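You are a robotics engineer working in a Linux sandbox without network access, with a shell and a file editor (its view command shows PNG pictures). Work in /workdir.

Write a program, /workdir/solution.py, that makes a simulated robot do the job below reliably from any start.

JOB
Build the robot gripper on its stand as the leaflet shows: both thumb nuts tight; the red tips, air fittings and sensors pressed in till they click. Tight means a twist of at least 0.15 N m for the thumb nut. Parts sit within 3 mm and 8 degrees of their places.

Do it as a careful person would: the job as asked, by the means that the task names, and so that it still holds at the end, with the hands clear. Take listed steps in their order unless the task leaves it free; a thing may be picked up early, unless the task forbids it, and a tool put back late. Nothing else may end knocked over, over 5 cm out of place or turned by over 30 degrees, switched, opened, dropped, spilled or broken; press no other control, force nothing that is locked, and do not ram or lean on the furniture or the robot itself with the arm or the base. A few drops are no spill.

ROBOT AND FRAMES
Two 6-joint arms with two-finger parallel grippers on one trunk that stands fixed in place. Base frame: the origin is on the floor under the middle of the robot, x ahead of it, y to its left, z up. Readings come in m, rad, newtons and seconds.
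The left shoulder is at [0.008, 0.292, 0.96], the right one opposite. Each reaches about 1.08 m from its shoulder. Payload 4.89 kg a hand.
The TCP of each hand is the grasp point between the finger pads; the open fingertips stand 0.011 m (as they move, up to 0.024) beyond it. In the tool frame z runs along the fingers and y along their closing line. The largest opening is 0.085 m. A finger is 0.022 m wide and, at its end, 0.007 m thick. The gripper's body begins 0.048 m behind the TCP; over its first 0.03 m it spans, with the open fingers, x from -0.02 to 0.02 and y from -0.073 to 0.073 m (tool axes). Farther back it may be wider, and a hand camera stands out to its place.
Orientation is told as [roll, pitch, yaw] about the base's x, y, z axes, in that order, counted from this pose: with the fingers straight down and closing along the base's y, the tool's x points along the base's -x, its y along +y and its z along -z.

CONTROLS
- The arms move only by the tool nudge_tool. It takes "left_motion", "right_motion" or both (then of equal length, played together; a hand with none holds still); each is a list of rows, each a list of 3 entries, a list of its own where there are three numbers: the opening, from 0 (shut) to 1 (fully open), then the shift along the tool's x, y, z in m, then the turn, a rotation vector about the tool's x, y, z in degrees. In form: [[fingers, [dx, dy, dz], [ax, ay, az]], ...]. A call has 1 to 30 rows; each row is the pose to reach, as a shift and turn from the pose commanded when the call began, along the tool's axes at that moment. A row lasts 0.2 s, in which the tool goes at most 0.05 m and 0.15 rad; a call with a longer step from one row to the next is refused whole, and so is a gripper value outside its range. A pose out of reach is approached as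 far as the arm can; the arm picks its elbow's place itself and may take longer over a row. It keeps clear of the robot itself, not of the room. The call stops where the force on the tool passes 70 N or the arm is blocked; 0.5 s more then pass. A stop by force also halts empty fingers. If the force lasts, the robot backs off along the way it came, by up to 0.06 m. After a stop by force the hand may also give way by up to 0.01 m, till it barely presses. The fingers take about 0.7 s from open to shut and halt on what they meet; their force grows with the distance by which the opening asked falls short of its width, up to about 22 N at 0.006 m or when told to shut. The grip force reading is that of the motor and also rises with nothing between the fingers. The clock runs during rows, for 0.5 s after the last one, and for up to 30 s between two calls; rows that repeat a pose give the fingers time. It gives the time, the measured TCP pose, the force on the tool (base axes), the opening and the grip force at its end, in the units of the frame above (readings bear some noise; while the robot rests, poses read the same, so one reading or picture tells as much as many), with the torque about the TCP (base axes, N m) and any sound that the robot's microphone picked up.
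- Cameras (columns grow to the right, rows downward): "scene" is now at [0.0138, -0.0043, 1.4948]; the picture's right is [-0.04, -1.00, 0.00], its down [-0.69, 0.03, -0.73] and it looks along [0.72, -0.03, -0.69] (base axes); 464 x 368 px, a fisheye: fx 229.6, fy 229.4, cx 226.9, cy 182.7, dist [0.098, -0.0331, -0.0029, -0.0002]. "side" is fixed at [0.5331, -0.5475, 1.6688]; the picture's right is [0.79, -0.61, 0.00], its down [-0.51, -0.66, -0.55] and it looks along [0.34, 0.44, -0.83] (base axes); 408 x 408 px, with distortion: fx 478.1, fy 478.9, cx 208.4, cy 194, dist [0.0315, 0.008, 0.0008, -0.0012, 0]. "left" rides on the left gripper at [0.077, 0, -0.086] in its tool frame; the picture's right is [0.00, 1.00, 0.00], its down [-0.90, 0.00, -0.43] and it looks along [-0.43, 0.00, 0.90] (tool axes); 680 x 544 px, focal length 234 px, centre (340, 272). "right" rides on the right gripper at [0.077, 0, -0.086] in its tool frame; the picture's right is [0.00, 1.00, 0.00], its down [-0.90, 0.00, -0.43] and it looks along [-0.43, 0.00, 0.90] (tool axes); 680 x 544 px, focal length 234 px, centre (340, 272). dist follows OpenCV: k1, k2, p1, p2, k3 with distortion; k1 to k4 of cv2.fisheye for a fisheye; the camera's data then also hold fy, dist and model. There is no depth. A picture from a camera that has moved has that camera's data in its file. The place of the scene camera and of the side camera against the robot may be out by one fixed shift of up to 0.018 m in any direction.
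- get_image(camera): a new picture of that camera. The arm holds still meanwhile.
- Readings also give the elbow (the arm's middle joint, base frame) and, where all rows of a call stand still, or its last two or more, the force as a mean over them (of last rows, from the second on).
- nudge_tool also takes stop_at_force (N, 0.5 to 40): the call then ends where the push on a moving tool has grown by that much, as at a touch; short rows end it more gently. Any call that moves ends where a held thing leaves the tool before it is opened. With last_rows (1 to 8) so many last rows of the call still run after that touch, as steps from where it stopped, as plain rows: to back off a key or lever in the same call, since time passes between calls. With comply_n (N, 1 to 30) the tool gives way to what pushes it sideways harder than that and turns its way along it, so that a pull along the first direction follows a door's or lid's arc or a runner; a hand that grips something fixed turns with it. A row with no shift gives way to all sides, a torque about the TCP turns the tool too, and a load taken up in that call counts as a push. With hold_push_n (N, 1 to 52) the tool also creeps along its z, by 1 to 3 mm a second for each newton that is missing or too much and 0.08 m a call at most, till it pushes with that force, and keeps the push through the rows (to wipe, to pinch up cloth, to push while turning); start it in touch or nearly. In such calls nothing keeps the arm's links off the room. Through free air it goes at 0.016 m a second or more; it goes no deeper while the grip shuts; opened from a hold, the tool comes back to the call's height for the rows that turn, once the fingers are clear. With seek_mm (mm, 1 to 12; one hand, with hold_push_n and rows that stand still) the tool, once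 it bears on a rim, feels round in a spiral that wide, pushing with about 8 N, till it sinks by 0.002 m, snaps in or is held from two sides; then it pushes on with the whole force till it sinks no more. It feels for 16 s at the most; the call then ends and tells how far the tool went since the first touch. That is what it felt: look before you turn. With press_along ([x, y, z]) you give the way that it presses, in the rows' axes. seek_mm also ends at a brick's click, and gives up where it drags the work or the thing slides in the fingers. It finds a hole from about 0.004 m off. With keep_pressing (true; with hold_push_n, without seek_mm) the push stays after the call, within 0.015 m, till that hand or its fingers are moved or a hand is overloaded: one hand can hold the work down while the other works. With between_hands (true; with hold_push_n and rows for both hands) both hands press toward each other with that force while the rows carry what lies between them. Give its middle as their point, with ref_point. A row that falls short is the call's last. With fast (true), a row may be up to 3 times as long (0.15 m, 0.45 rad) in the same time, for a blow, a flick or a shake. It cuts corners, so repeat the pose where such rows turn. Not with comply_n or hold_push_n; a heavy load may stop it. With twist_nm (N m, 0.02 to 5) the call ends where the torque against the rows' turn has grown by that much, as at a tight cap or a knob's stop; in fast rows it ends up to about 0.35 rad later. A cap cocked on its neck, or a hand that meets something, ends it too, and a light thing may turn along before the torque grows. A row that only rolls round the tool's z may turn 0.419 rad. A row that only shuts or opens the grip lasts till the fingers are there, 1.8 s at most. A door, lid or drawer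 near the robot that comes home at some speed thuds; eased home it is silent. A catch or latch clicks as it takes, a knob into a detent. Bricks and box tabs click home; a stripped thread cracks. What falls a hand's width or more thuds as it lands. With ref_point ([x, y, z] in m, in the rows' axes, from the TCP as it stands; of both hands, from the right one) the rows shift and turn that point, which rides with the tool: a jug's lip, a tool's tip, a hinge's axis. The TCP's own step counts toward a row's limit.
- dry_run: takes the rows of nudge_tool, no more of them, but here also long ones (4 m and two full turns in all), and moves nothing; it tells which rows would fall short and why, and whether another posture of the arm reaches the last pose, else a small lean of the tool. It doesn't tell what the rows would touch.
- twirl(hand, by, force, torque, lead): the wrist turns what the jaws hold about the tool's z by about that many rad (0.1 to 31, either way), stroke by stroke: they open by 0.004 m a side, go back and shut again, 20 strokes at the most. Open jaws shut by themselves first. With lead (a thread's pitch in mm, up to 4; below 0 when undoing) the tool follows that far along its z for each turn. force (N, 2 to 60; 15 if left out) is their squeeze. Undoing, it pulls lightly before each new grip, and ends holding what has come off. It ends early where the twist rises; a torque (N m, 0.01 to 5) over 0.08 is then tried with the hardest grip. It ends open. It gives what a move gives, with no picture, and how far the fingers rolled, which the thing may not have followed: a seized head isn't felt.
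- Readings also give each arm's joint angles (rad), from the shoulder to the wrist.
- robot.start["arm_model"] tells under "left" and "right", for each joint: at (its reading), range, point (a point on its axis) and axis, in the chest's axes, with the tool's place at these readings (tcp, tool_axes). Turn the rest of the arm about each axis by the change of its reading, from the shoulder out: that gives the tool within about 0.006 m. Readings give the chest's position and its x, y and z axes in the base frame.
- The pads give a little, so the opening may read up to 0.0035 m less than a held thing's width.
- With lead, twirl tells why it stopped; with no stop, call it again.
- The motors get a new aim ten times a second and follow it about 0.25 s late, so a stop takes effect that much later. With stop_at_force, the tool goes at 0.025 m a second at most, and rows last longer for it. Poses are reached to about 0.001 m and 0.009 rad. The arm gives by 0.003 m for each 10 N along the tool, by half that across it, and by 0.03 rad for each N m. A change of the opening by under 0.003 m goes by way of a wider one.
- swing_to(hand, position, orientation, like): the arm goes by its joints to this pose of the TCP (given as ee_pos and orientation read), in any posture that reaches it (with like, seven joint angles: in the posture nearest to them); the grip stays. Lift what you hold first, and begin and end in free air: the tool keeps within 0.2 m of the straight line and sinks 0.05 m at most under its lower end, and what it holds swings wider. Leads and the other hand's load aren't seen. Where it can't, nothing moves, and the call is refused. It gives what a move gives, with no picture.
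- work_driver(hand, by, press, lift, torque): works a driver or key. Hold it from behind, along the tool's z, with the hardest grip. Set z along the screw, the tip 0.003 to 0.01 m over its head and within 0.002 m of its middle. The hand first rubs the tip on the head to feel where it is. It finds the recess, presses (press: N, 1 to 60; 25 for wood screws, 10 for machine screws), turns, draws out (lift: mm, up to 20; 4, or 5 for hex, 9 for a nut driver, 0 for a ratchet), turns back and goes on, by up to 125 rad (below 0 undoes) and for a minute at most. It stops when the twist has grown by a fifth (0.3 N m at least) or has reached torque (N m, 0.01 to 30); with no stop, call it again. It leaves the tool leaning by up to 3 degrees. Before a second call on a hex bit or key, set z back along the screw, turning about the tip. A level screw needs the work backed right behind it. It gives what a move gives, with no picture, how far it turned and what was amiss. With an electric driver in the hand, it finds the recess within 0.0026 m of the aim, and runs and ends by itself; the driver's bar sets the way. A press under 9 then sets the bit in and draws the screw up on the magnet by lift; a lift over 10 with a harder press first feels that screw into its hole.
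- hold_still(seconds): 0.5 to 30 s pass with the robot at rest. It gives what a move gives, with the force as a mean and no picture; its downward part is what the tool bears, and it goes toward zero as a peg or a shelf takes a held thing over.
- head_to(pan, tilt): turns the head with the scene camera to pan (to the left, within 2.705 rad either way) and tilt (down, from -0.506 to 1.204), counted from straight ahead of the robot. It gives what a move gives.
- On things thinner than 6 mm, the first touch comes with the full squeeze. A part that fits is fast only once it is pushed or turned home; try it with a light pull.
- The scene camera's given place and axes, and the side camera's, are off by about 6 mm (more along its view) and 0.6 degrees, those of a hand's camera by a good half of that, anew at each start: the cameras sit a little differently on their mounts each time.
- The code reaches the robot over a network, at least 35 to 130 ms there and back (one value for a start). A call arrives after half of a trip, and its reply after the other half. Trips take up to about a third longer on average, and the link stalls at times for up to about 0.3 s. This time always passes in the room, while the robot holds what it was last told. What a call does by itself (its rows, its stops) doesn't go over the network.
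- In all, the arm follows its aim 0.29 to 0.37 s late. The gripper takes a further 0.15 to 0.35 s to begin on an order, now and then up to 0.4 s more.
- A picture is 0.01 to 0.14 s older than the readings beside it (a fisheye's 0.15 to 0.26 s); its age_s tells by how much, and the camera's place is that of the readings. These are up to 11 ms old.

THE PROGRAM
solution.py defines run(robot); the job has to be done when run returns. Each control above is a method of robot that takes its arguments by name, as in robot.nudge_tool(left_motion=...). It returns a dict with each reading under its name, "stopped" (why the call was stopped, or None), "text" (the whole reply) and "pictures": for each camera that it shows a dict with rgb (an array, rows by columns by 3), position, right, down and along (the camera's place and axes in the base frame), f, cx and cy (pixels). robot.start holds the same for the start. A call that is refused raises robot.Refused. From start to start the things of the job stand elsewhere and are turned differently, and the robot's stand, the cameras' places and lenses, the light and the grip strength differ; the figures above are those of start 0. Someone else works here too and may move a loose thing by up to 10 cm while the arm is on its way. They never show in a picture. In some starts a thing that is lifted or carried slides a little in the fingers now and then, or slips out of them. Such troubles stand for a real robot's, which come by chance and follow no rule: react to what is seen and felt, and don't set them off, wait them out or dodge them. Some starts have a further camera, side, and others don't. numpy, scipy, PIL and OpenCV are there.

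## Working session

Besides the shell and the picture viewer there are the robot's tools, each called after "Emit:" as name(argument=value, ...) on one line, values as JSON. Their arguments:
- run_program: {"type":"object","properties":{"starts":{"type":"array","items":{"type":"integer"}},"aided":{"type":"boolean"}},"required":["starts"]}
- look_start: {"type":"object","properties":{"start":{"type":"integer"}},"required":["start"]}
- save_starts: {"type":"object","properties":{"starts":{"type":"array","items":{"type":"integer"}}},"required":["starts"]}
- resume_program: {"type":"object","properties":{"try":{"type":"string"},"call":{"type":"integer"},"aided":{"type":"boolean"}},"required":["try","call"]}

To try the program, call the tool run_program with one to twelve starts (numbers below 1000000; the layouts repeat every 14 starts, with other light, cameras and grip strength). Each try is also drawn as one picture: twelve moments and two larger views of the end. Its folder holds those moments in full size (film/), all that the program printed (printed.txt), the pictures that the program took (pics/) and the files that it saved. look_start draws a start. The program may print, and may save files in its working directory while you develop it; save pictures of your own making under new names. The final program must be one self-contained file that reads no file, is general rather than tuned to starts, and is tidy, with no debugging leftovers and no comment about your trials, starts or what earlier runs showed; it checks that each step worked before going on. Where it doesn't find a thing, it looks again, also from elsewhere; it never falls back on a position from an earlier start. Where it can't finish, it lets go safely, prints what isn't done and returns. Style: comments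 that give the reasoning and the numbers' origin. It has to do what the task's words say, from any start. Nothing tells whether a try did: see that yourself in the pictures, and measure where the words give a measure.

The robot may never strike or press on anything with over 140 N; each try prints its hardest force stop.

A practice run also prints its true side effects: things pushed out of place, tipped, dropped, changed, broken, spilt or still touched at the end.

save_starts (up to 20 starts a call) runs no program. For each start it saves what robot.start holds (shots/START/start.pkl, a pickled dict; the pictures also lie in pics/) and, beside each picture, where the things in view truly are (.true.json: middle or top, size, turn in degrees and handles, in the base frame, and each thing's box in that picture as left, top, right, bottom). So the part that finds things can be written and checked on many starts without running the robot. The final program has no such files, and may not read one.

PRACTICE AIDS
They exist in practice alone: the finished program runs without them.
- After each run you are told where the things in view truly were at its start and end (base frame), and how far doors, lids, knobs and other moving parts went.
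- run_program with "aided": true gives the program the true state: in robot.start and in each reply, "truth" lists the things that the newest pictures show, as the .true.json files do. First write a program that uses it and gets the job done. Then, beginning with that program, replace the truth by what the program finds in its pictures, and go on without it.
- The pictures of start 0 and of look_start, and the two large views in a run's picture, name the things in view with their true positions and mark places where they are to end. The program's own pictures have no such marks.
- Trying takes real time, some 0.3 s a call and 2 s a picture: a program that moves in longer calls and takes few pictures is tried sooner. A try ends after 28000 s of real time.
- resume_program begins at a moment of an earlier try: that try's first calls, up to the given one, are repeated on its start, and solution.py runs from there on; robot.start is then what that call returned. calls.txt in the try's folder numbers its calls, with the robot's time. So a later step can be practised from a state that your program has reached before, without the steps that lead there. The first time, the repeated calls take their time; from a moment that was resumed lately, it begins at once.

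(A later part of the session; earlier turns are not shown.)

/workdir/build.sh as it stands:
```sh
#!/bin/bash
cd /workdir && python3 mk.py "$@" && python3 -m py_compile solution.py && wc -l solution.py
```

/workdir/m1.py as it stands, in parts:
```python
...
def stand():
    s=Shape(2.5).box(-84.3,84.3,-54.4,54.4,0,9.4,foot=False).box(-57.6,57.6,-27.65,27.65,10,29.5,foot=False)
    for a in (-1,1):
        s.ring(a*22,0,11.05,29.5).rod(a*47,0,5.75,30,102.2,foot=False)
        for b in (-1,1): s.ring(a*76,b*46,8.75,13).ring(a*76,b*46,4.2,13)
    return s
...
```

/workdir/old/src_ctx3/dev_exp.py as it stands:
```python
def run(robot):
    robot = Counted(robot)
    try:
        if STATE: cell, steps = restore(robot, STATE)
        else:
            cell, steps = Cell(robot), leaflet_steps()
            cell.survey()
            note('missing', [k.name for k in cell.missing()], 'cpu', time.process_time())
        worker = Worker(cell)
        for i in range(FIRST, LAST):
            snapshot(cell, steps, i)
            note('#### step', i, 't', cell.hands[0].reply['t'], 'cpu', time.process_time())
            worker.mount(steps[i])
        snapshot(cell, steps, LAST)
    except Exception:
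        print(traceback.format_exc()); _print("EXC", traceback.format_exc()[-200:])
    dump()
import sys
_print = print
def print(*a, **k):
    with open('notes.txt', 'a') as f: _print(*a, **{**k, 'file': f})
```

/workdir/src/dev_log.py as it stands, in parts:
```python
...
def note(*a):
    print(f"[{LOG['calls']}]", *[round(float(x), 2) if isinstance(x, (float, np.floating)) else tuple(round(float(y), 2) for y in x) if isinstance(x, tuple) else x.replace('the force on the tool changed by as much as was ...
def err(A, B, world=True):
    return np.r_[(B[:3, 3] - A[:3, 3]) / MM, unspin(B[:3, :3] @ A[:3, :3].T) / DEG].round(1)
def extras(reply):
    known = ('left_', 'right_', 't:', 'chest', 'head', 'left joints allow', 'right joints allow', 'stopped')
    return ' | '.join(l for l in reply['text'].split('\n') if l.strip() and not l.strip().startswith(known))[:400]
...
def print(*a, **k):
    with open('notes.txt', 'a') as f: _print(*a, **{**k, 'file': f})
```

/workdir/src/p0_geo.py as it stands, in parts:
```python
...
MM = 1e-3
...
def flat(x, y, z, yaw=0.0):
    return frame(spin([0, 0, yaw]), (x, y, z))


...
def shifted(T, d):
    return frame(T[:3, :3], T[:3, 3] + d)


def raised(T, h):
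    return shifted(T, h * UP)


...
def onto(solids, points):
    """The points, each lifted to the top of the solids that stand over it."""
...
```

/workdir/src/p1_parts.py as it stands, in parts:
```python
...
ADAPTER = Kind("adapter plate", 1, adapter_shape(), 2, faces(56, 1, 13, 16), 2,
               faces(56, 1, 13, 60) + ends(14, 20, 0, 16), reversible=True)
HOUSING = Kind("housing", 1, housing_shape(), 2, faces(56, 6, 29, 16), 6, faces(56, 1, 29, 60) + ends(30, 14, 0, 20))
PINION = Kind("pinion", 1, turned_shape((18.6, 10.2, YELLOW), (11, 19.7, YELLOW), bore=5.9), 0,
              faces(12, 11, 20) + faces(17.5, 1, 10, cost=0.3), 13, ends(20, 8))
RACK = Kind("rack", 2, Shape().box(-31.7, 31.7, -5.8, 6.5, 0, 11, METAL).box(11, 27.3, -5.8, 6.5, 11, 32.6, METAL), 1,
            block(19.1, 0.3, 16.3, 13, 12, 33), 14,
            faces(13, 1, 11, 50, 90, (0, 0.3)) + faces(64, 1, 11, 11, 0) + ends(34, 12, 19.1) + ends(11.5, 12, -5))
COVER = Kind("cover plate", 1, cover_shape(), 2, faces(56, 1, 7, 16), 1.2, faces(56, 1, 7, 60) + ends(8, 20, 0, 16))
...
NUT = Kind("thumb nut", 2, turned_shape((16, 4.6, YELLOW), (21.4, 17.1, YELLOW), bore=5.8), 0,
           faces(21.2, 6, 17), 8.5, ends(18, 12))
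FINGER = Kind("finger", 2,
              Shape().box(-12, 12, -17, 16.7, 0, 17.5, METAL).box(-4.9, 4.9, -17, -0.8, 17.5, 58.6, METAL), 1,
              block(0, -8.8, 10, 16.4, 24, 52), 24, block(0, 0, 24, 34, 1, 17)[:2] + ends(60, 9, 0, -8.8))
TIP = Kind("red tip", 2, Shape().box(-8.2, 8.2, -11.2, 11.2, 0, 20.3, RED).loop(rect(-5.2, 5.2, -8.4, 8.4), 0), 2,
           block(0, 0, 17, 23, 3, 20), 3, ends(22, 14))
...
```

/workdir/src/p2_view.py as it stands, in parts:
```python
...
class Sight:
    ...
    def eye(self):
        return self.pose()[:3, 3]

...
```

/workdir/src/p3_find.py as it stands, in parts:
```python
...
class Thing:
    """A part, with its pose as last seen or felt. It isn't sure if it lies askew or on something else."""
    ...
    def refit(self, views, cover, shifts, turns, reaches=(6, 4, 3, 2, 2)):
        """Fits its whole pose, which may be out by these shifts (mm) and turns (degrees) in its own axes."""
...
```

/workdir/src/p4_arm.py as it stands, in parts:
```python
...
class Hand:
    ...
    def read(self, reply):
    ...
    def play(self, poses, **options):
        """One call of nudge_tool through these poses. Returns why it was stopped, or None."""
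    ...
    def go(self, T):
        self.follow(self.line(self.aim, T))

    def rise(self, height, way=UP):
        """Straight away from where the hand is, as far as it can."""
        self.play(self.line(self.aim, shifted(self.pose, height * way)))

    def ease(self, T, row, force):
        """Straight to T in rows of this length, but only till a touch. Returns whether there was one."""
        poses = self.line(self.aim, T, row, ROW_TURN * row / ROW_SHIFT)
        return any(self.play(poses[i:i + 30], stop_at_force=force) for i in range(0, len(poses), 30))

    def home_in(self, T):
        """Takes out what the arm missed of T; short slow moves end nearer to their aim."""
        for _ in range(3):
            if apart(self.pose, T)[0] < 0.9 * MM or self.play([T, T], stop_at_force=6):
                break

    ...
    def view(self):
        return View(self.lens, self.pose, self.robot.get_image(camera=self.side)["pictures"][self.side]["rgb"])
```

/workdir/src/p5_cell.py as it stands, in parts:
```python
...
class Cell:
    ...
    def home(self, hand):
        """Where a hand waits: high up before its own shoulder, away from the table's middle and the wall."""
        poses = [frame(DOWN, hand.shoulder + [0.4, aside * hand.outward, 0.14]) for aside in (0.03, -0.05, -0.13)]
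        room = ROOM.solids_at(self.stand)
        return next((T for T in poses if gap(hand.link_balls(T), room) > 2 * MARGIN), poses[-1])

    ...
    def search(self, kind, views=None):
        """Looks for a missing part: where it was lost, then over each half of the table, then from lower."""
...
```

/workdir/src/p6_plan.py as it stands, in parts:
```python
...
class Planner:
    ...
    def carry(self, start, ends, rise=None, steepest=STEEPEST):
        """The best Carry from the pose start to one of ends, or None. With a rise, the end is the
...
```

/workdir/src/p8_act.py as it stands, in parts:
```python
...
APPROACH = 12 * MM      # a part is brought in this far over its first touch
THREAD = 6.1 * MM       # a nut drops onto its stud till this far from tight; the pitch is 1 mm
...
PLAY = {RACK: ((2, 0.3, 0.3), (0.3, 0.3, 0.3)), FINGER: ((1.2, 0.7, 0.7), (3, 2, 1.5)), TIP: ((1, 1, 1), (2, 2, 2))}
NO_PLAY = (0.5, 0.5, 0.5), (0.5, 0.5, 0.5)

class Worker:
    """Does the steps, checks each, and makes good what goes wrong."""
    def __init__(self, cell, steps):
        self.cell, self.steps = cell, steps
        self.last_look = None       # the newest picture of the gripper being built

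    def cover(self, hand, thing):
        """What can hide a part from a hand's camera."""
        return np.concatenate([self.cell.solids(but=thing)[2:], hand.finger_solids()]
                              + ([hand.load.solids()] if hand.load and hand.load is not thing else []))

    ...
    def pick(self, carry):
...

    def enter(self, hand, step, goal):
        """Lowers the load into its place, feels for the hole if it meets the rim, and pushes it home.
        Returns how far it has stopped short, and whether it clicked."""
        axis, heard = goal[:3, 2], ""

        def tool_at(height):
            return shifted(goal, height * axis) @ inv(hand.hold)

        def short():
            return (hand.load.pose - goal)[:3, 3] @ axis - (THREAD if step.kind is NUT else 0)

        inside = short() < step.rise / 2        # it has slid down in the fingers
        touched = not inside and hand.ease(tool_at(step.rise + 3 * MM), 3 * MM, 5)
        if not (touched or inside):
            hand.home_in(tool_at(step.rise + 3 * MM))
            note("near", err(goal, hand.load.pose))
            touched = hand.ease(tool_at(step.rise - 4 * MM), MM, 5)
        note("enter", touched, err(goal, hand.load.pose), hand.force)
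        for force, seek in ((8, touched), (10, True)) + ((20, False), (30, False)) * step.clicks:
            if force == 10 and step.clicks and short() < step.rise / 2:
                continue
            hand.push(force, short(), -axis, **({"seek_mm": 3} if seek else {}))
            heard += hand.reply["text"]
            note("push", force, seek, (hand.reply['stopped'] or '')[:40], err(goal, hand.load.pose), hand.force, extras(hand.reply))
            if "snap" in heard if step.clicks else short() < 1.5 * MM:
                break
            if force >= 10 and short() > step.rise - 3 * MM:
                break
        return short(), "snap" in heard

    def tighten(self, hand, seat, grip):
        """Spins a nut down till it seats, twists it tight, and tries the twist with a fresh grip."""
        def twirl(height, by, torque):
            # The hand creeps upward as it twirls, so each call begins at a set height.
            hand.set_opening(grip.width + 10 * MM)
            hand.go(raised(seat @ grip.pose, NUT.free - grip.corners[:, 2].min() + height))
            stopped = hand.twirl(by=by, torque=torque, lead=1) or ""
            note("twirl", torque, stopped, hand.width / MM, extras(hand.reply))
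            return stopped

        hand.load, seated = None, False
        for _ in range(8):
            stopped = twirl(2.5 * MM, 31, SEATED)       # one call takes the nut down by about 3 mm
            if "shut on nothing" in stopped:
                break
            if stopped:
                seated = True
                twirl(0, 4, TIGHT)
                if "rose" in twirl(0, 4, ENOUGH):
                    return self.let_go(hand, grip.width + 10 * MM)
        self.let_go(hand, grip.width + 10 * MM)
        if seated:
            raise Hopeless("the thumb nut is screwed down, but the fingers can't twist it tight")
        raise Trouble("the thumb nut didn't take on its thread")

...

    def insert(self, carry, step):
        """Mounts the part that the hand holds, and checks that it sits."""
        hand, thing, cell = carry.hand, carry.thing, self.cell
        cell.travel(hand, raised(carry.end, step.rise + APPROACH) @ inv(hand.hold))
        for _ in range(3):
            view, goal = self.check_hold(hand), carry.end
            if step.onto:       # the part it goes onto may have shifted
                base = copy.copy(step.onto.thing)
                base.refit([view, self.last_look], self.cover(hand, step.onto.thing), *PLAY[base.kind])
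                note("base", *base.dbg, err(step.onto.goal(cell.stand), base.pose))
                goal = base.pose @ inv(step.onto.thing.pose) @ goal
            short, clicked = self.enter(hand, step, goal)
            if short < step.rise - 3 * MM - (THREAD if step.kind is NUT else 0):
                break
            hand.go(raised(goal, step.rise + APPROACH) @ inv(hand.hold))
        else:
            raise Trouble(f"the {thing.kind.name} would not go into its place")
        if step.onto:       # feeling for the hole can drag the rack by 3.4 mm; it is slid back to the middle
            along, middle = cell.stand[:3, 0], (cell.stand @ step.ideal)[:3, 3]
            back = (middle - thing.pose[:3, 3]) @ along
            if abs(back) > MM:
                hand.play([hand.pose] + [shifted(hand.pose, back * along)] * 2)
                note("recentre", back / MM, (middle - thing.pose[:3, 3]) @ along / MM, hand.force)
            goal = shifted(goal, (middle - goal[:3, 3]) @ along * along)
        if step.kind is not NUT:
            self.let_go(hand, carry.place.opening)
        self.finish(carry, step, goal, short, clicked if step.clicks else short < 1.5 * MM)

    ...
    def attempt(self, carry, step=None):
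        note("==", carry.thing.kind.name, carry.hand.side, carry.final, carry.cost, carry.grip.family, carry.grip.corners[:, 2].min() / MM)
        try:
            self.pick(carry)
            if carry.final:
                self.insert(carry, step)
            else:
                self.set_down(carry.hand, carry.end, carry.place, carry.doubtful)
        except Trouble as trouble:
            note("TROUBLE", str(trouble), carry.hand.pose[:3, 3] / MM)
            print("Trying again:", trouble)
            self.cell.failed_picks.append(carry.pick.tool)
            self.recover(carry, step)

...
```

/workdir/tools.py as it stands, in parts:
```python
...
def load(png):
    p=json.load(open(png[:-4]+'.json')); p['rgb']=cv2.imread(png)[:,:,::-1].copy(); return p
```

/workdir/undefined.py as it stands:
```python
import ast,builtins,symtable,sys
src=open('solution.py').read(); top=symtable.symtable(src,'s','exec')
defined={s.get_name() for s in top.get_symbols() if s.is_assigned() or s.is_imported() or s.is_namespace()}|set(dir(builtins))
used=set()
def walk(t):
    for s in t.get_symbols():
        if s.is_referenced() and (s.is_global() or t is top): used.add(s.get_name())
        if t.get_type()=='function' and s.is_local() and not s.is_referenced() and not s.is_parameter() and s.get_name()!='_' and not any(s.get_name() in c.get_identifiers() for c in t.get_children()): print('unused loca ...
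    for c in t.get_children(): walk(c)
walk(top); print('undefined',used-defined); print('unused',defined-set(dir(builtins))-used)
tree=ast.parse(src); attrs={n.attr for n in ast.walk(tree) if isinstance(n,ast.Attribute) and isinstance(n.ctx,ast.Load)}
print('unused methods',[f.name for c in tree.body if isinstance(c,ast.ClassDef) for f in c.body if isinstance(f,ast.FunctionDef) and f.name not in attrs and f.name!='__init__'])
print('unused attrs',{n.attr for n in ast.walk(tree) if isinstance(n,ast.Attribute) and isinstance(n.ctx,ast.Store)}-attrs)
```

```bash
cd /workdir; cat > t69.py <<'E'
import re,glob,numpy as np
np.set_printoptions(suppress=True,precision=1,linewidth=170)
def nums(s): return np.array([float(x) for x in re.findall(r'-?\d+\.?\d*(?:e-?\d+)?',s)])
R=[]
for f in sorted(glob.glob('runs/0[12]*_start*/notes.txt')):
    if int(f[5:8])<20: continue
    txt=open(f).read(); seen=0
    for blk in re.split(r'\n\[\d+\] == ',txt)[1:]:
        if not re.match(r'red tip \w+ True',blk): continue
        head=blk.split('\n')[0]
        tries=re.split(r'\n\[\d+\] base ',blk)[1:]
        if not tries: continue
        t=tries[0]; b=nums(t.split('\n')[0]); e=b[7:13]
        ent=re.search(r'enter (\w+) (\[.*?\])',t); pushes=re.findall(r'push (\d+) (\w+) .*?(\[[^a-z]*?\])',t)
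        if not ent or not pushes: continue
        z=[nums(p[2])[2] for p in pushes]
        k='direct' if ent[1]=='False' and z[0]<11 else 'seek1' if z[0]<11 else 'seek2' if len(z)>1 and z[1]<11 else 'FAIL'
        seen+=1
        if seen>2: break
        top=np.array([e[0]+58*np.radians(e[4]), e[1]-58*np.radians(e[3])])
        R.append((head.split()[2],k,e[4],top))
        print(f[5:-10].ljust(12),head.split()[2].ljust(5),head.split('(')[1].split(')')[0].ljust(18),k.ljust(6),b[0],'base',e,'top',top,'ent',nums(ent[2])[:3],'end',nums(pushes[-1][2])[:3])
import collections
print(collections.Counter((r[0],r[1]) for r in R))
print(np.percentile([abs(r[2]) for r in R],[0,10,50,90,100]),np.percentile([abs(r[3][0]) for r in R],[0,10,50,90,100]))
E
python3 t69.py | cut -c1-200
```

```text
020_start15  left  0.0, 0.0, 0.0      direct 0.79 base [ 0.9  0.   1.5  0.2 -2.5 -0.5] top [-1.6 -0.2] ent [-0.7  0.4 12.3] end [ 0.4  0.4 -1.5]
020_start15  left  0.0, 0.0, 0.0      direct 0.83 base [-0.  -0.1  1.3  0.8  3.1  0.5] top [ 3.1 -0.9] ent [ 0.5 -0.9 12.6] end [ 0.5 -0.4 -1.4]
020_start18  right 0.0, -0.05, 4.0    direct 0.79 base [ 0.2  0.5  1.2 -0.7 -2.6  0.9] top [-2.4  1.2] ent [-0.5  0.2 11.7] end [ 0.1  0.1 -1. ]
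020_start18  right 1.0, -0.26, 0.0    direct 0.75 base [-0.9 -0.3  0.5 -0.6  3.5 -0.4] top [2.6 0.3] ent [ 0.8  0.3 12.3] end [-0.2  0.2 -0.4]
020_start19  left  0.0, 0.0, 0.0      FAIL   0.78 base [ 0.5 -0.7  1.3 -1.3 -3.1  1.4] top [-2.6  0.6] ent [-1.  -0.1 14.7] end [ 0.3 -4.6 14.8]
020_start19  left  0.0, 0.0, 0.0      FAIL   0.79 base [ 0.4  0.1 -0.4  0.3 -2.8  1.1] top [-2.4 -0.2] ent [-0.7 -0.1 17.3] end [ 2.5  0.2 17.3]
020_start21  left  0.0, 0.0, 0.0      direct 0.81 base [ 0.6  0.3  0.7 -2.8 -1.5  0.6] top [-0.9  3.1] ent [-0.5  0.3 13.5] end [ 0.8  0.7 -0.5]
020_start21  left  0.0, 0.0, 0.0      direct 0.76 base [0.5 1.6 1.2 2.  2.3 1.3] top [ 2.8 -0.4] ent [ 0.7 -1.4 11.8] end [ 0.7 -0.5 -0.9]
020_start22  left  0.0, 0.0, 0.0      direct 0.76 base [ 0.6 -0.8  0.7 -0.7 -2.8  0.7] top [-2.2 -0.1] ent [-0.6 -0.  12.7] end [ 0.1 -0.1  0.6]
020_start22  left  0.0, 0.0, 0.0      direct 0.71 base [-0.6 -0.9  0.6  0.2  2.8  0.3] top [ 2.2 -1.1] ent [-0.  -0.9 11.4] end [-0.2 -0.8 -0.1]
020_start26  left  0.0, 0.0, 0.0      direct 0.85 base [ 0.7  0.2  1.6  0.4 -2.7 -0.2] top [-2.  -0.2] ent [-0.7 -0.1 12.2] end [-0.1 -0.4 -1.7]
020_start26  left  0.0, -0.05, 0.0    direct 0.8 base [-0.8  0.5  0.3  0.6  3.2  0.5] top [ 2.4 -0.1] ent [ 1.3  0.  12.1] end [ 0.   0.1 -0.4]
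020_start27  right 0.0, -0.05, 0.0    direct 0.77 base [ 0.3 -0.   1.   0.3 -2.5  0.1] top [-2.2 -0.3] ent [-0.8 -0.5 11.6] end [ 0.1 -0.5 -1.2]
020_start27  left  1.0, -0.13, 0.0    direct 0.77 base [-1.   0.3  0.8 -0.1  3.7  0. ] top [2.7 0.4] ent [ 1.2 -0.  14.2] end [ 0.2 -0.2 -0.3]
021_start32  right 0.0, -0.05, 0.0    direct 0.78 base [ 0.4  0.7  1.3  0.1 -2.6  0. ] top [-2.2  0.6] ent [ 0.   0.4 12.1] end [ 0.7  0.2 -0.9]
021_start32  right 0.0, -0.26, 0.0    direct 0.68 base [-0.3  0.3  1.1  0.1  2.9  0.3] top [2.6 0.2] ent [ 1.4  0.4 13.8] end [-0.   0.1 -1.1]
021_start35  left  0.0, 0.0, 0.0      direct 0.77 base [ 1.1  0.5 -0.1 -2.2 -0.9  1. ] top [0.2 2.7] ent [-0.6  0.6 11.6] end [-0.3 -0.4 -0.1]
021_start35  left  0.0, 0.0, 0.0      direct 0.83 base [-0.8 -0.3  0.6  1.8  3.  -0.2] top [ 2.2 -2.1] ent [ 0.8 -0.4 11.5] end [ 0.5 -0.1 -0.5]
021_start37  left  1.0, -0.05, 0.0    direct 0.76 base [ 0.2  0.4  1.  -0.  -2.5  0.2] top [-2.3  0.4] ent [-1.1  0.  12.7] end [-0.1 -0.3 -1.5]
021_start37  left  0.0, -0.26, 0.0    direct 0.78 base [-0.3  2.6  1.6  0.7  2.9  0.2] top [2.6 1.9] ent [ 1.  -0.1 11.4] end [-0.  -0.2 -1.6]
022_start16  left  1.0, -0.13, 0.0    direct 0.85 base [-0.2 -0.9  1.   0.1 -2.4  0.3] top [-2.6 -1. ] ent [-0.6 -0.4 11.5] end [ 0.3 -0.1 -1.1]
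022_start16  left  0.0, -0.13, 0.0    direct 0.85 base [-0.7 -0.   0.8  0.4  2.9  0.3] top [ 2.2 -0.4] ent [ 1.8  0.4 13.9] end [ 1.2  0.4 -0.9]
022_start17  left  0.0, 0.0, 0.0      direct 0.78 base [ 0.5 -0.1  0.8  0.7 -2.9  0.2] top [-2.4 -0.8] ent [-0.3 -0.4 12.1] end [ 0.5 -0.  -0.7]
022_start17  left  0.0, -0.13, 0.0    direct 0.76 base [-0.5  1.3  1.3  0.7  3.2  1. ] top [2.7 0.6] ent [ 0.1 -0.  12. ] end [-0.1  0.1 -1.4]
022_start20  right 0.0, -0.05, 0.0    direct 0.74 base [ 0.4  0.1  1.3  0.1 -2.5 -0. ] top [-2.1 -0. ] ent [-0.   0.1 11.7] end [ 0.2  0.  -1.2]
022_start20  right 1.0, -0.26, 0.0    direct 0.69 base [-0.7  0.6  1.4  0.   3.8  0.5] top [3.1 0.6] ent [ 1.2 -0.3 11.4] end [ 0.4 -0.4 -1.2]
022_start25  right 0.0, -0.05, 0.0    seek1  0.68 base [ 0.1 -1.8  1.2 -2.9 -2.6 -1. ] top [-2.5  1.1] ent [-1.3  1.  14.8] end [-1.5 -0.6 -0.6]
022_start25  right 1.0, -0.26, 0.0    direct 0.69 base [-0.4 -0.4  1.1  0.2  3.9 -0.3] top [ 3.5 -0.6] ent [ 0.3 -0.3 11.7] end [-0.3  0.  -1. ]
022_start29  left  0.0, 0.0, 0.0      direct 0.65 base [ 0.9 -0.1  0.7  0.4 -2.3  0.4] top [-1.4 -0.5] ent [-0.8  0.1 11.9] end [-0.8 -0.  -0.7]
022_start29  left  0.0, 0.0, 0.0      direct 0.7 base [ 0.1  1.   0.9 -0.   3.5 -0.3] top [3.6 1. ] ent [ 0.7 -1.1 11.9] end [-0.1 -0.9 -0.8]
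022_start36  left  0.0, 0.0, 0.0      direct 0.83 base [ 0.4 -0.5  0.9  0.6 -3.2  0.9] top [-2.8 -1.1] ent [-1.1  0.1 11.8] end [ 0.2  0.4 -0.5]
022_start36  left  0.0, 0.0, 0.0      direct 0.79 base [-1.1 -0.2  1.3  0.7  3.8  0.2] top [ 2.7 -0.9] ent [ 0.4 -0.2 12.8] end [ 0.1 -0.  -0.9]
022_start51  left  1.0, -0.05, 0.0    seek1  0.72 base [ 0.   0.9  1.2  0.  -2.7 -0.1] top [-2.7  0.9] ent [-0.9 -0.5 14.2] end [-0.7 -0.2 -0.9]
022_start51  left  0.0, -0.26, 0.0    seek2  0.67 base [-0.7  1.1  1.1  2.   2.6  0.2] top [ 1.9 -0.9] ent [ 0.7  0.3 15. ] end [-1.   2.3 -0.5]
022_start52  right 0.0, 0.0, 0.0      direct 0.8 base [ 0.3 -0.9 -0.1 -2.6 -1.3  1. ] top [-1.   1.7] ent [-0.5  1.1 11.7] end [0.3 0.3 0.3]
022_start52  left  0.0, 0.0, 0.0      direct 0.84 base [-0.6  0.3  0.7  1.2  3.7 -1.1] top [ 3.1 -0.9] ent [ 1.6 -0.2 14.5] end [ 0.5 -0.3 -0.5]
023_start42  right 0.0, 0.0, 0.0      direct 0.81 base [ 1.2  0.   0.6 -0.8 -2.8  0.7] top [-1.6  0.8] ent [-0.3  0.2 14.1] end [ 0.3 -0.2 -0.5]
023_start42  right 1.0, -0.13, 0.0    direct 0.82 base [-0.7  0.3  1.2  0.2  4.   0.5] top [3.3 0.1] ent [ 1.2 -0.1 14.1] end [-0.3 -0.3 -0.8]
023_start43  left  0.0, 0.0, 0.0      direct 0.78 base [ 0.7 -0.3  0.6  0.1 -2.8  0.4] top [-2.1 -0.4] ent [-0.  -0.3 11.2] end [ 0.9 -0.1 -0.9]
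023_start43  left  0.0, 0.0, 0.0      direct 0.79 base [-0.4  0.2  0.6  0.7  3.6 -0.2] top [ 3.2 -0.5] ent [ 1.2 -0.9 12. ] end [ 0.6 -0.7  1.8]
023_start44  left  1.0, -0.05, 0.0    FAIL   0.79 base [-0.4  0.9  1.3  0.  -0.9  0. ] top [-1.3  0.9] ent [ 0.3  0.3 14.2] end [ 0.7  1.6 14.2]
023_start44  left  0.0, -0.13, 0.0    direct 0.71 base [ 0.5  0.9  0.2 -1.  -2.2  1.9] top [-1.7  1.9] ent [-0.6  0.4 12.1] end [ 0.1  0.4 -0.2]
023_start45  left  0.0, 0.0, 0.0      FAIL   0.81 base [ 0.6  1.1  0.7  2.  -3.   0.9] top [-2.4 -0.9] ent [-0.3 -1.1 15. ] end [ 1.3 -1.2 15. ]
023_start45  left  0.0, -0.13, 0.0    seek1  0.77 base [-0.6  0.1  0.6  2.3  3.4  0.7] top [ 2.8 -2.2] ent [ 1.3  0.2 15.4] end [ 0.4  2.7 -0.4]
023_start46  right 0.0, -0.05, 4.0    direct 0.8 base [ 0.9 -0.5  1.4 -0.1 -2.9 -0.2] top [-2.  -0.4] ent [ 0.3 -0.2 13.4] end [ 1.  -0.3 -1.1]
023_start46  right 1.0, -0.26, 0.0    direct 0.71 base [-0.9  1.7  1.4  0.2  3.1  0.5] top [2.2 1.5] ent [-0.1  0.7 11.6] end [-0.5  0.4 -1.1]
023_start47  left  0.0, 0.0, 0.0      direct 0.77 base [ 0.4 -0.7  0.9  0.4 -2.7  0.1] top [-2.3 -1.1] ent [-0.6 -0.7 12.2] end [ 0.6 -0.3 -0.8]
023_start47  left  0.0, -0.05, 0.0    seek1  0.83 base [-0.5 -0.7  0.4  0.8  3.1 -0. ] top [ 2.6 -1.5] ent [ 0.9 -0.7 15.4] end [ 0.4 -0.4  0. ]
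023_start48  right 0.0, -0.05, 0.0    direct 0.82 base [ 0.2 -0.4  1.3 -0.3 -3.3 -0.6] top [-3.1 -0.1] ent [-0.   0.3 13.9] end [ 0.4  0.2 -0.5]
023_start48  right 1.0, -0.26, 0.0    direct 0.8 base [-1.3 -0.1  1.1  0.1  3.6  0.4] top [ 2.3 -0.2] ent [-0.4  0.1 14.3] end [-0.9  0.3 -0.4]
026_start50  left  0.0, 0.0, 0.0      direct 0.8 base [ 0.6 -0.3  0.5  0.1 -2.6  0.7] top [-2.  -0.4] ent [-1.   0.1 12.2] end [ 0.3  0.1 -1.1]
026_start50  left  0.0, 0.0, 0.0      direct 0.76 base [ 0.3 -0.8  0.8  0.4  3.6 -0.1] top [ 3.9 -1.2] ent [ 0.9 -0.3 12.2] end [ 0.3  0.2 -0.5]
026_start53  right 0.0, -0.05, 0.0    direct 0.77 base [ 1.1  0.4  1.8 -0.1 -2.6 -0.3] top [-1.5  0.5] ent [-1.1  0.6 12.1] end [-0.2  0.4 -1.2]
026_start53  right 1.0, -0.26, 0.0    direct 0.75 base [-0.7  0.3  1.   0.3  3.2  0.4] top [ 2.5 -0. ] ent [ 0.7 -0.4 11.8] end [-0.3 -0.3 -0.6]
026_start55  right 0.0, -0.05, 0.0    direct 0.77 base [ 0.2 -0.6  1.1 -0.8 -2.7  1.2] top [-2.5  0.2] ent [-0.3 -0.1 13.2] end [ 0.5  0.2 -1.1]
026_start55  left  0.0, -0.13, 0.0    direct 0.73 base [-0.7  0.7  1.3  0.5  2.8  0.5] top [2.1 0.2] ent [ 1.2 -0.1 12.1] end [ 0.3 -0.4 -1.2]
026_start56  right 0.0, 0.0, 0.0      seek2  0.76 base [ 0.3 -0.3  0.7 -1.1 -2.8  0.9] top [-2.5  0.8] ent [ 0.1  1.  15.1] end [ 0.9 -3.  -0.6]
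026_start56  right 1.0, -0.13, 0.0    direct 0.74 base [-0.6  0.9  0.7  0.2  3.8 -0.2] top [3.2 0.7] ent [ 1.1 -0.2 11.1] end [ 0.1 -0.3 -0.2]
026_start57  left  0.0, 0.0, 0.0      direct 0.79 base [ 1.6 -0.7  0.8  0.3 -2.5 -0.2] top [-0.9 -1. ] ent [-0.7  0.  15. ] end [-0.1 -0.1 -0.9]
026_start57  left  0.0, 0.0, 0.0      direct 0.75 base [-0.2 -0.6  1.1  0.6  3.5  0.3] top [ 3.3 -1.2] ent [ 1.5 -0.2 13.6] end [ 0.5  0.  -1.4]
026_start58  left  1.0, -0.13, 0.0    direct 0.81 base [-0.1 -0.2  1.3  0.1 -2.9  0. ] top [-3.  -0.3] ent [-0.6 -0.5 11.5] end [-0.2 -0.7 -0.9]
026_start58  left  0.0, -0.13, 0.0    direct 0.78 base [-0.3  1.   0.6  0.1  2.6  0.1] top [2.3 0.9] ent [ 0.8 -0.5 12. ] end [ 0.4 -0.4 -0.8]
026_start59  left  0.0, 0.0, 0.0      direct 0.74 base [-0.2  0.6  1.1 -0.1 -2.6  0.9] top [-2.8  0.7] ent [-1.   0.1 12. ] end [ 0.4 -0.2 -1.5]
026_start59  left  0.0, -0.13, 0.0    direct 0.72 base [-0.5 -0.7  0.8  0.2  2.9  0.4] top [ 2.4 -0.9] ent [ 0.5  0.  12. ] end [ 0.2  0.4 -0.5]
026_start60  right 0.0, -0.05, 0.0    direct 0.8 base [ 0.5  0.1  1.4 -0.3 -2.7 -0.2] top [-2.2  0.4] ent [-1.2  0.2 11.7] end [-0.  -0.4 -1.6]
026_start60  right 1.0, -0.26, 0.0    direct 0.75 base [-1.  -0.   0.8 -0.1  3.7  0. ] top [2.7 0.1] ent [ 0.4 -0.2 12.4] end [ 0.1  0.2 -0.8]
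026_start61  left  0.0, 0.0, 0.0      direct 0.8 base [ 0.8 -0.6  1.3  0.4 -2.9  0. ] top [-2.1 -1. ] ent [ 0.   0.1 11.4] end [ 0.7  0.2 -1.2]
026_start61  left  0.0, -0.05, 0.0    seek1  0.82 base [-0.7 -0.2  0.8  0.9  3.   0.8] top [ 2.3 -1.1] ent [ 1.  -0.1 13.8] end [ 0.6 -0.3 -0.9]
026_start62  right 0.0, -0.05, 0.0    seek2  0.67 base [ 0.  -1.   0.5 -3.6 -2.2 -1. ] top [-2.2  2.6] ent [ 0.2  0.7 15.2] end [ 0.2 -1.7 -0.5]
026_start62  left  1.0, -0.13, 0.0    FAIL   0.79 base [-1.   0.4  0.9  0.1  4.   0.2] top [3.  0.3] ent [ 1.  -0.7 15.7] end [-0.1 -4.5 15.6]
Counter({('left', 'direct'): 36, ('right', 'direct'): 21, ('left', 'FAIL'): 5, ('left', 'seek1'): 4, ('right', 'seek2'): 2, ('right', 'seek1'): 1, ('left', 'seek2'): 1})
[0.9 2.3 2.9 3.7 4. ] [0.2 1.6 2.4 3.2 3.9]
```

```bash
cd /workdir; sed -n 120,216p src/p4_arm.py
```

```text
        return min(gap(balls_at(T, balls), solids), gap(self.link_balls(T), solids))

    def line(self, A, B, stride=ROW_SHIFT, angle=ROW_TURN):
        """Poses from A to B in such steps, turning the way round that the last joint allows."""
        (yaw_a, lean_a), (yaw_b, lean_b) = yaw_and_lean(A), yaw_and_lean(B)
        (_, head_a, roll_a, _), (_, head_b, roll_b, _) = self.posture(A), self.posture(B)
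        about = head_b - head_a - (roll_b - roll_a)
        turn = about + wrap(yaw_b - yaw_a - about)
        shift = B[:3, 3] - A[:3, 3]
        rows = max(1, math.ceil(max(norm(shift) / stride, math.hypot(turn, norm(lean_b - lean_a)) / angle)))
        return [frame(tool_axes(yaw_a + k * turn, lean_a + k * (lean_b - lean_a)), A[:3, 3] + k * shift)
                for k in np.arange(1, rows + 1) / rows]

    # -- moves

    def resync(self, aim, shift, turn):
        """Starts anew to reckon the commanded pose, from which rows count, and how unsure it is."""
        self.aim, self.doubt = aim, np.diag([shift ** 2] * 3 + [turn ** 2] * 3)

    def track(self, end, slow):
        """A Kalman filter for the commanded pose. The arm rests about 0.6 mm beside it after a slow
        move and 1.4 mm after a quick one; its error of angle changes only in long moves."""
        step, drift = inv(self.aim) @ end, inv(end) @ self.pose
        R, way = step[:3, :3].T, norm(step[:3, 3]) + 0.2 * norm(unspin(step))
        A = np.block([[R, -R @ np.cross(np.eye(3), step[:3, 3])], [0 * R, R]])
        P = A @ self.doubt @ A.T + np.diag([0.25 * MM] * 3 + [0.01 * DEG] * 3) ** 2
        noise = np.diag([(0.6 if slow or way < 0.015 else 1.4) * MM] * 3 + [(0.25 if way > 0.1 else 1) * DEG] * 3) ** 2
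        gain = P @ inv(P + noise)
        self.aim, self.doubt = end @ twist(gain @ np.r_[drift[:3, 3], unspin(drift)]), P - gain @ P

    def play(self, poses, **options):
        """One call of nudge_tool through these poses. Returns why it was stopped, or None."""
        steps = [inv(self.aim) @ T for T in poses]
        rows = [[min(1.0, self.opening / FULL), T[:3, 3].tolist(), np.degrees(unspin(T)).tolist()] for T in steps]
        try:
            self.read(self.robot.nudge_tool(**{self.side + "_motion": rows}, **options))
        except self.robot.Refused as refusal:
            raise NoWay(f"a move of the {self.side} arm was refused: {refusal}") from refusal
        stopped, end = self.reply["stopped"], poses[-1]
        (distance, angle), turning = apart(end, self.pose), apart(end, self.aim)[1] > DEG
        moving = any(sum(apart(T, self.aim)) > 1e-6 for T in poses)
        if "now the measured" in (stopped or "") or (stopped and turning) or angle > 2.5 * DEG:
            self.resync(self.pose, MM, 0.2 * DEG)
        elif "hold_push_n" in options:      # it leaves the commanded pose about 0.55 mm deeper for each newton
            deeper = max(0, self.force[2]) * 0.55 * MM
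            self.resync(frame(end[:3, :3], self.pose[:3, 3] - deeper * UP), 2 * MM, 0.15 * DEG)
        elif stopped or (moving and distance > 8 * MM):
            self.resync(frame(end[:3, :3], self.pose[:3, 3]), 1.5 * MM, 0.15 * DEG)
        elif moving:
            self.track(end, "stop_at_force" in options)
        LOG.setdefault('moves', []).append((self.side, end, self.pose, stopped, list(options), len(poses), apart(inv(steps[-1]), np.eye(4)), self.force, self.reply['text'], LOG['calls']))
        if self.load and ("left the tool" in (stopped or "") or self.width < self.opening + 1.5 * MM):
            name, self.load = self.load.kind.name, None
            raise Trouble(f"the {name} slipped out of the fingers")
        return stopped

    def follow(self, poses):
        """Goes through poses in free air, in calls of at most 20 rows (under half a turn)."""
        while poses:
            part = poses[:math.ceil(len(poses) / math.ceil(len(poses) / 20))]
            distance, angle = apart(self.aim, part[0])
            if distance > 0.049 or angle > 0.148:
                part = self.line(self.aim, part[0])[:20]
            else:
                poses = poses[len(part):]
            stopped = self.play(part)
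            if stopped or apart(self.pose, part[-1])[0] > 0.015:
                raise Trouble(f"the {self.side} arm {stopped or 'fell short of its aim'}")

    def go(self, T):
        self.follow(self.line(self.aim, T))

    def rise(self, height, way=UP):
        """Straight away from where the hand is, as far as it can."""
        self.play(self.line(self.aim, shifted(self.pose, height * way)))

    def ease(self, T, row, force):
        """Straight to T in rows of this length, but only till a touch. Returns whether there was one."""
        poses = self.line(self.aim, T, row, ROW_TURN * row / ROW_SHIFT)
        return any(self.play(poses[i:i + 30], stop_at_force=force) for i in range(0, len(poses), 30))

    def home_in(self, T):
        """Takes out what the arm missed of T; short slow moves end nearer to their aim."""
        for _ in range(3):
            if apart(self.pose, T)[0] < 0.9 * MM or self.play([T, T], stop_at_force=6):
                break

    def push(self, force, distance, direction, **options):
        """Presses on for as long as this distance takes at 16 mm a second, and a second more."""
        rows = int(np.clip(distance / (3 * MM), 0, 25)) + 5
        self.play([self.aim] * rows, hold_push_n=force, press_along=(direction @ self.aim[:3, :3]).tolist(), **options)

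    def set_opening(self, opening):
        self.opening = opening
        self.play([self.aim])

    def twirl(self, **options):
```

```bash
cd /workdir; python3 - <<'E'
s=open('src/p8_act.py').read()
i=s.index('    def enter(self'); j=s.index('    def tighten(self')
s=s[:i]+'''    def enter(self, hand, step, goal):
        """Lowers the load into its place, feels for the hole if it meets the rim, and pushes it home.
        Returns how far it has stopped short, and whether it clicked."""
        axis, clicks = goal[:3, 2], []

        def short():
            return (hand.load.pose - goal)[:3, 3] @ axis - (THREAD if step.kind is NUT else 0)

        def lower(x, y):
            over, inside = (goal @ flat(x, y, step.rise + dz) @ inv(hand.hold) for dz in (3 * MM, -4 * MM))
            if hand.ease(over, 3 * MM, 5):
                return True
            hand.home_in(over)
            note("near", err(goal, hand.load.pose))
            return hand.ease(inside, MM, 5)

        def push(force, seek=False):
            hand.push(force, short(), -axis, **({"seek_mm": 3} if seek else {}))
            clicks.append("snap" in hand.reply["text"])
            note("push", force, seek, (hand.reply['stopped'] or '')[:40], err(goal, hand.load.pose), hand.force, extras(hand.reply))

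        touched = short() > step.rise / 2 and lower(0, 0)       # it may have slid down in the fingers
        note("enter", touched, err(goal, hand.load.pose), hand.force)
        push(8, touched and not step.onto)
        for dab in DABS if step.onto else []:
            if short() < step.rise - 3 * MM:
                break
            hand.rise(3 * MM)
            lower(*dab)
            push(8)
        for force in (10, 20, 30) if step.clicks else (10,):
            if any(clicks) if step.clicks else short() < 1.5 * MM:
                break
            if force > 10 or not step.clicks or short() > step.rise / 2:
                push(force, force == 10)
            if short() > step.rise - 3 * MM:
                break
        return short(), any(clicks)

'''+s[j:]
a=s[s.index("            if step.onto:       # the part it goes onto may have shifted"):s.index("            short, clicked = self.enter(hand, step, goal)")]
b='''            if step.onto:
                goal = self.find_base(hand, step.onto.thing, view) @ inv(step.onto.thing.pose) @ goal
'''
s=s.replace(a,b)
a='''                break
            hand.go(raised(goal, step.rise + APPROACH) @ inv(hand.hold))
'''
b='''                break
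            self.last_look = None
            hand.go(raised(goal, step.rise + APPROACH) @ inv(hand.hold))
'''
assert a in s; s=s.replace(a,b)
a='''    def insert(self, carry, step):
'''
b='''    def find_base(self, hand, base, view):
        """The pose now of the rack or finger that the load goes onto. Where a mishap has outdated
        the last picture of it, the rack may have slid to either end of its play."""
        views, slides = ([view, self.last_look], (0,)) if self.last_look else ([view], (0, -2, 2, -4, 4))
        tries = [Thing(base.kind, shifted(base.pose, slide * MM * self.cell.stand[:3, 0])) for slide in slides]
        found = [guess for guess in tries if guess.refit(views, self.cover(hand, base), *PLAY[base.kind])]
        best = max(found, key=lambda guess: guess.match, default=tries[0])
        note("base", *best.dbg, err(self.cell.stand @ [s for s in self.steps if s.thing is base][0].ideal, best.pose), [round(t.match, 2) for t in tries])
        return best.pose

'''+a
s=s.replace(a,b)
a='''NO_PLAY = '''
b='''# Both would follow a load that feels round in a spiral. So there it dabs for the hole instead, at
# these offsets: they lie like a sunflower's seeds, about 1.8 mm apart; a hole catches from 1.1 mm.
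DABS = [(n ** 0.5 * math.cos(2.4 * n) * MM, n ** 0.5 * math.sin(2.4 * n) * MM) for n in (*range(1, 9), 0)]
NO_PLAY = '''
i=s.index(a); j=s.index('\n',i)+1
line=s[i:j]
s=s[:j]+'''# Rack and finger would follow a load that feels round in a spiral. So it dabs for the hole there, at
# offsets that lie like a sunflower's seeds, about 1.8 mm apart; the bevels catch it from 1.1 mm off.
DABS = [(n ** 0.5 * math.cos(2.4 * n) * MM, n ** 0.5 * math.sin(2.4 * n) * MM) for n in (*range(1, 9), 0)]
'''+s[j:]
a='''            self.cell.failed_picks.append(carry.pick.tool)
'''
open('src/p8_act.py','w').write(s)
E
grep -n "def flat" -A4 src/p0_geo.py; grep -n "copy\." src/p*.py; grep -n "last_look" src/p*.py; cat src/dev_exp.py; cat src/dev_drop2.py; ./build.sh
```

```text
60:def flat(x, y, z, yaw=0.0):
61-    return frame(spin([0, 0, yaw]), (x, y, z))
62-
63-
64-def twist(v):
src/p8_act.py:24:        self.last_look = None       # the newest picture of the gripper being built
src/p8_act.py:198:        views, slides = ([view, self.last_look], (0,)) if self.last_look else ([view], (0, -2, 2, -4, 4))
src/p8_act.py:216:            self.last_look = None
src/p8_act.py:241:        self.last_look = hand.view()
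src/p8_act.py:242:        LOG.setdefault('after', []).append((self.last_look.n, thing.kind.name, goal, True))
src/p8_act.py:244:        there = seen.refit([self.last_look], self.cover(hand, thing), *PLAY.get(thing.kind, NO_PLAY))
src/p8_act.py:245:        note("after", self.last_look.n, *seen.dbg)
_mount = Worker.mount
def _logged_mount(self, step):
    i = self.steps.index(step)
    snapshot(self.cell, self.steps, i)
    note('#### step', i, 't', max(h.reply['t'] for h in self.cell.hands), 'cpu', time.process_time())
    _mount(self, step)
    if i == 19: snapshot(self.cell, self.steps, 20)
Worker.mount = _logged_mount
_clear = Worker.clear_stand
def _logged_clear(self):
    note('missing', [k.name for k in self.cell.missing()], 'cpu', time.process_time())
    snapshot(self.cell, self.steps, -1)
    _clear(self)
Worker.clear_stand = _logged_clear
_withdraw = Worker.withdraw
def _logged_withdraw(self):
    if self.cell.leaflet is not None: snapshot(self.cell, self.steps, 99)
    _withdraw(self)
    _print('UNDONE', [s.kind.name for s in self.steps if not s.thing][:1], 'calls', LOG['calls'])
Worker.withdraw = _logged_withdraw
_run = run
def run(robot):
    try:
        _run(Counted(robot))
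    except Exception:
        print(traceback.format_exc()); _print("EXC", traceback.format_exc()[-300:])
    dump()
RNG = None
_travel = Cell.travel
def _dropping_travel(self, hand, goal):
    global RNG
    if RNG is None: RNG = np.random.default_rng(int(abs(self.robot.start['right_ee_pos'][0]) * 1e4 + self.robot.start['pictures']['left']['rgb'].sum() % 9973))
    if hand.load and norm((goal[:3, 3] - self.stand[:3, 3])[:2]) < 0.1 and not getattr(self, 'dropped', None) is hand.load.kind and RNG.random() < 0.25:
        self.dropped = hand.load.kind
        for other in self.hands:
            if other is not hand: self.park(other)
        way = self.route(hand, goal)
        k = max(0, len(way) - int(RNG.integers(3, 9))) if RNG.random() < 0.75 else int(RNG.integers(0, len(way)))
        k = min(k, len(way) - 1); a = max(0, k - 10)
        if a: hand.follow(way[:a])
        if apart(hand.aim, way[a])[0] > 0.049 or apart(hand.aim, way[a])[1] > 0.148: return _travel(self, hand, goal)
        part = way[a:k + 3]
        rows = [[min(1.0, (hand.opening if i < k - a else hand.width + 0.012) / FULL), T[:3, 3].tolist(), np.degrees(unspin(T)).tolist()] for i, T in enumerate(inv(hand.aim) @ P for P in part)]
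        name, hand.opening = hand.load.kind.name, hand.width + 0.012
        note('DROP', name, apply(inv(self.stand), (way[k] @ hand.hold)[:3, 3]) / MM)
        hand.load = None
        hand.read(self.robot.nudge_tool(**{hand.side + '_motion': rows})); hand.resync(hand.pose, MM, 0.2 * DEG)
        raise Trouble(f'the {name} was dropped')
    _travel(self, hand, goal)
Cell.travel = _dropping_travel
2179 solution.py
```

```bash
cd /workdir; grep -n "import copy" src/*.py; sed -i '/^import copy$/d' src/p0_geo.py; cat > src/dev_dab.py <<'E'
_steps = leaflet_steps
def leaflet_steps(): return [s for s in _steps() if s.kind in (ADAPTER, HOUSING, PINION, RACK, COVER, FINGER, TIP)]
Worker.clear_stand = lambda self: None
_find_base = Worker.find_base
BIAS = {}
def _biased(self, hand, base, view):
    T = _find_base(self, hand, base, view)
    if id(base) in BIAS: return T
    rng = np.random.default_rng(int(view.eye()[0] * 1e7) % 100000)
    a, r = rng.uniform(0, 6.28), rng.uniform(1.5, 3.2)
    BIAS[id(base)] = 1
    note('BIAS', r * math.cos(a), r * math.sin(a))
    return shifted(T, np.array([r * math.cos(a), r * math.sin(a), 0]) * MM)
Worker.find_base = _biased
E
./build.sh; python3 undefined.py | grep -v "unused local"; ./build.sh log exp cap dab
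```

```text
src/p0_geo.py:15:import copy
2178 solution.py
undefined set()
unused {'run'}
unused methods []
unused attrs {'torque'}
2330 solution.py
```

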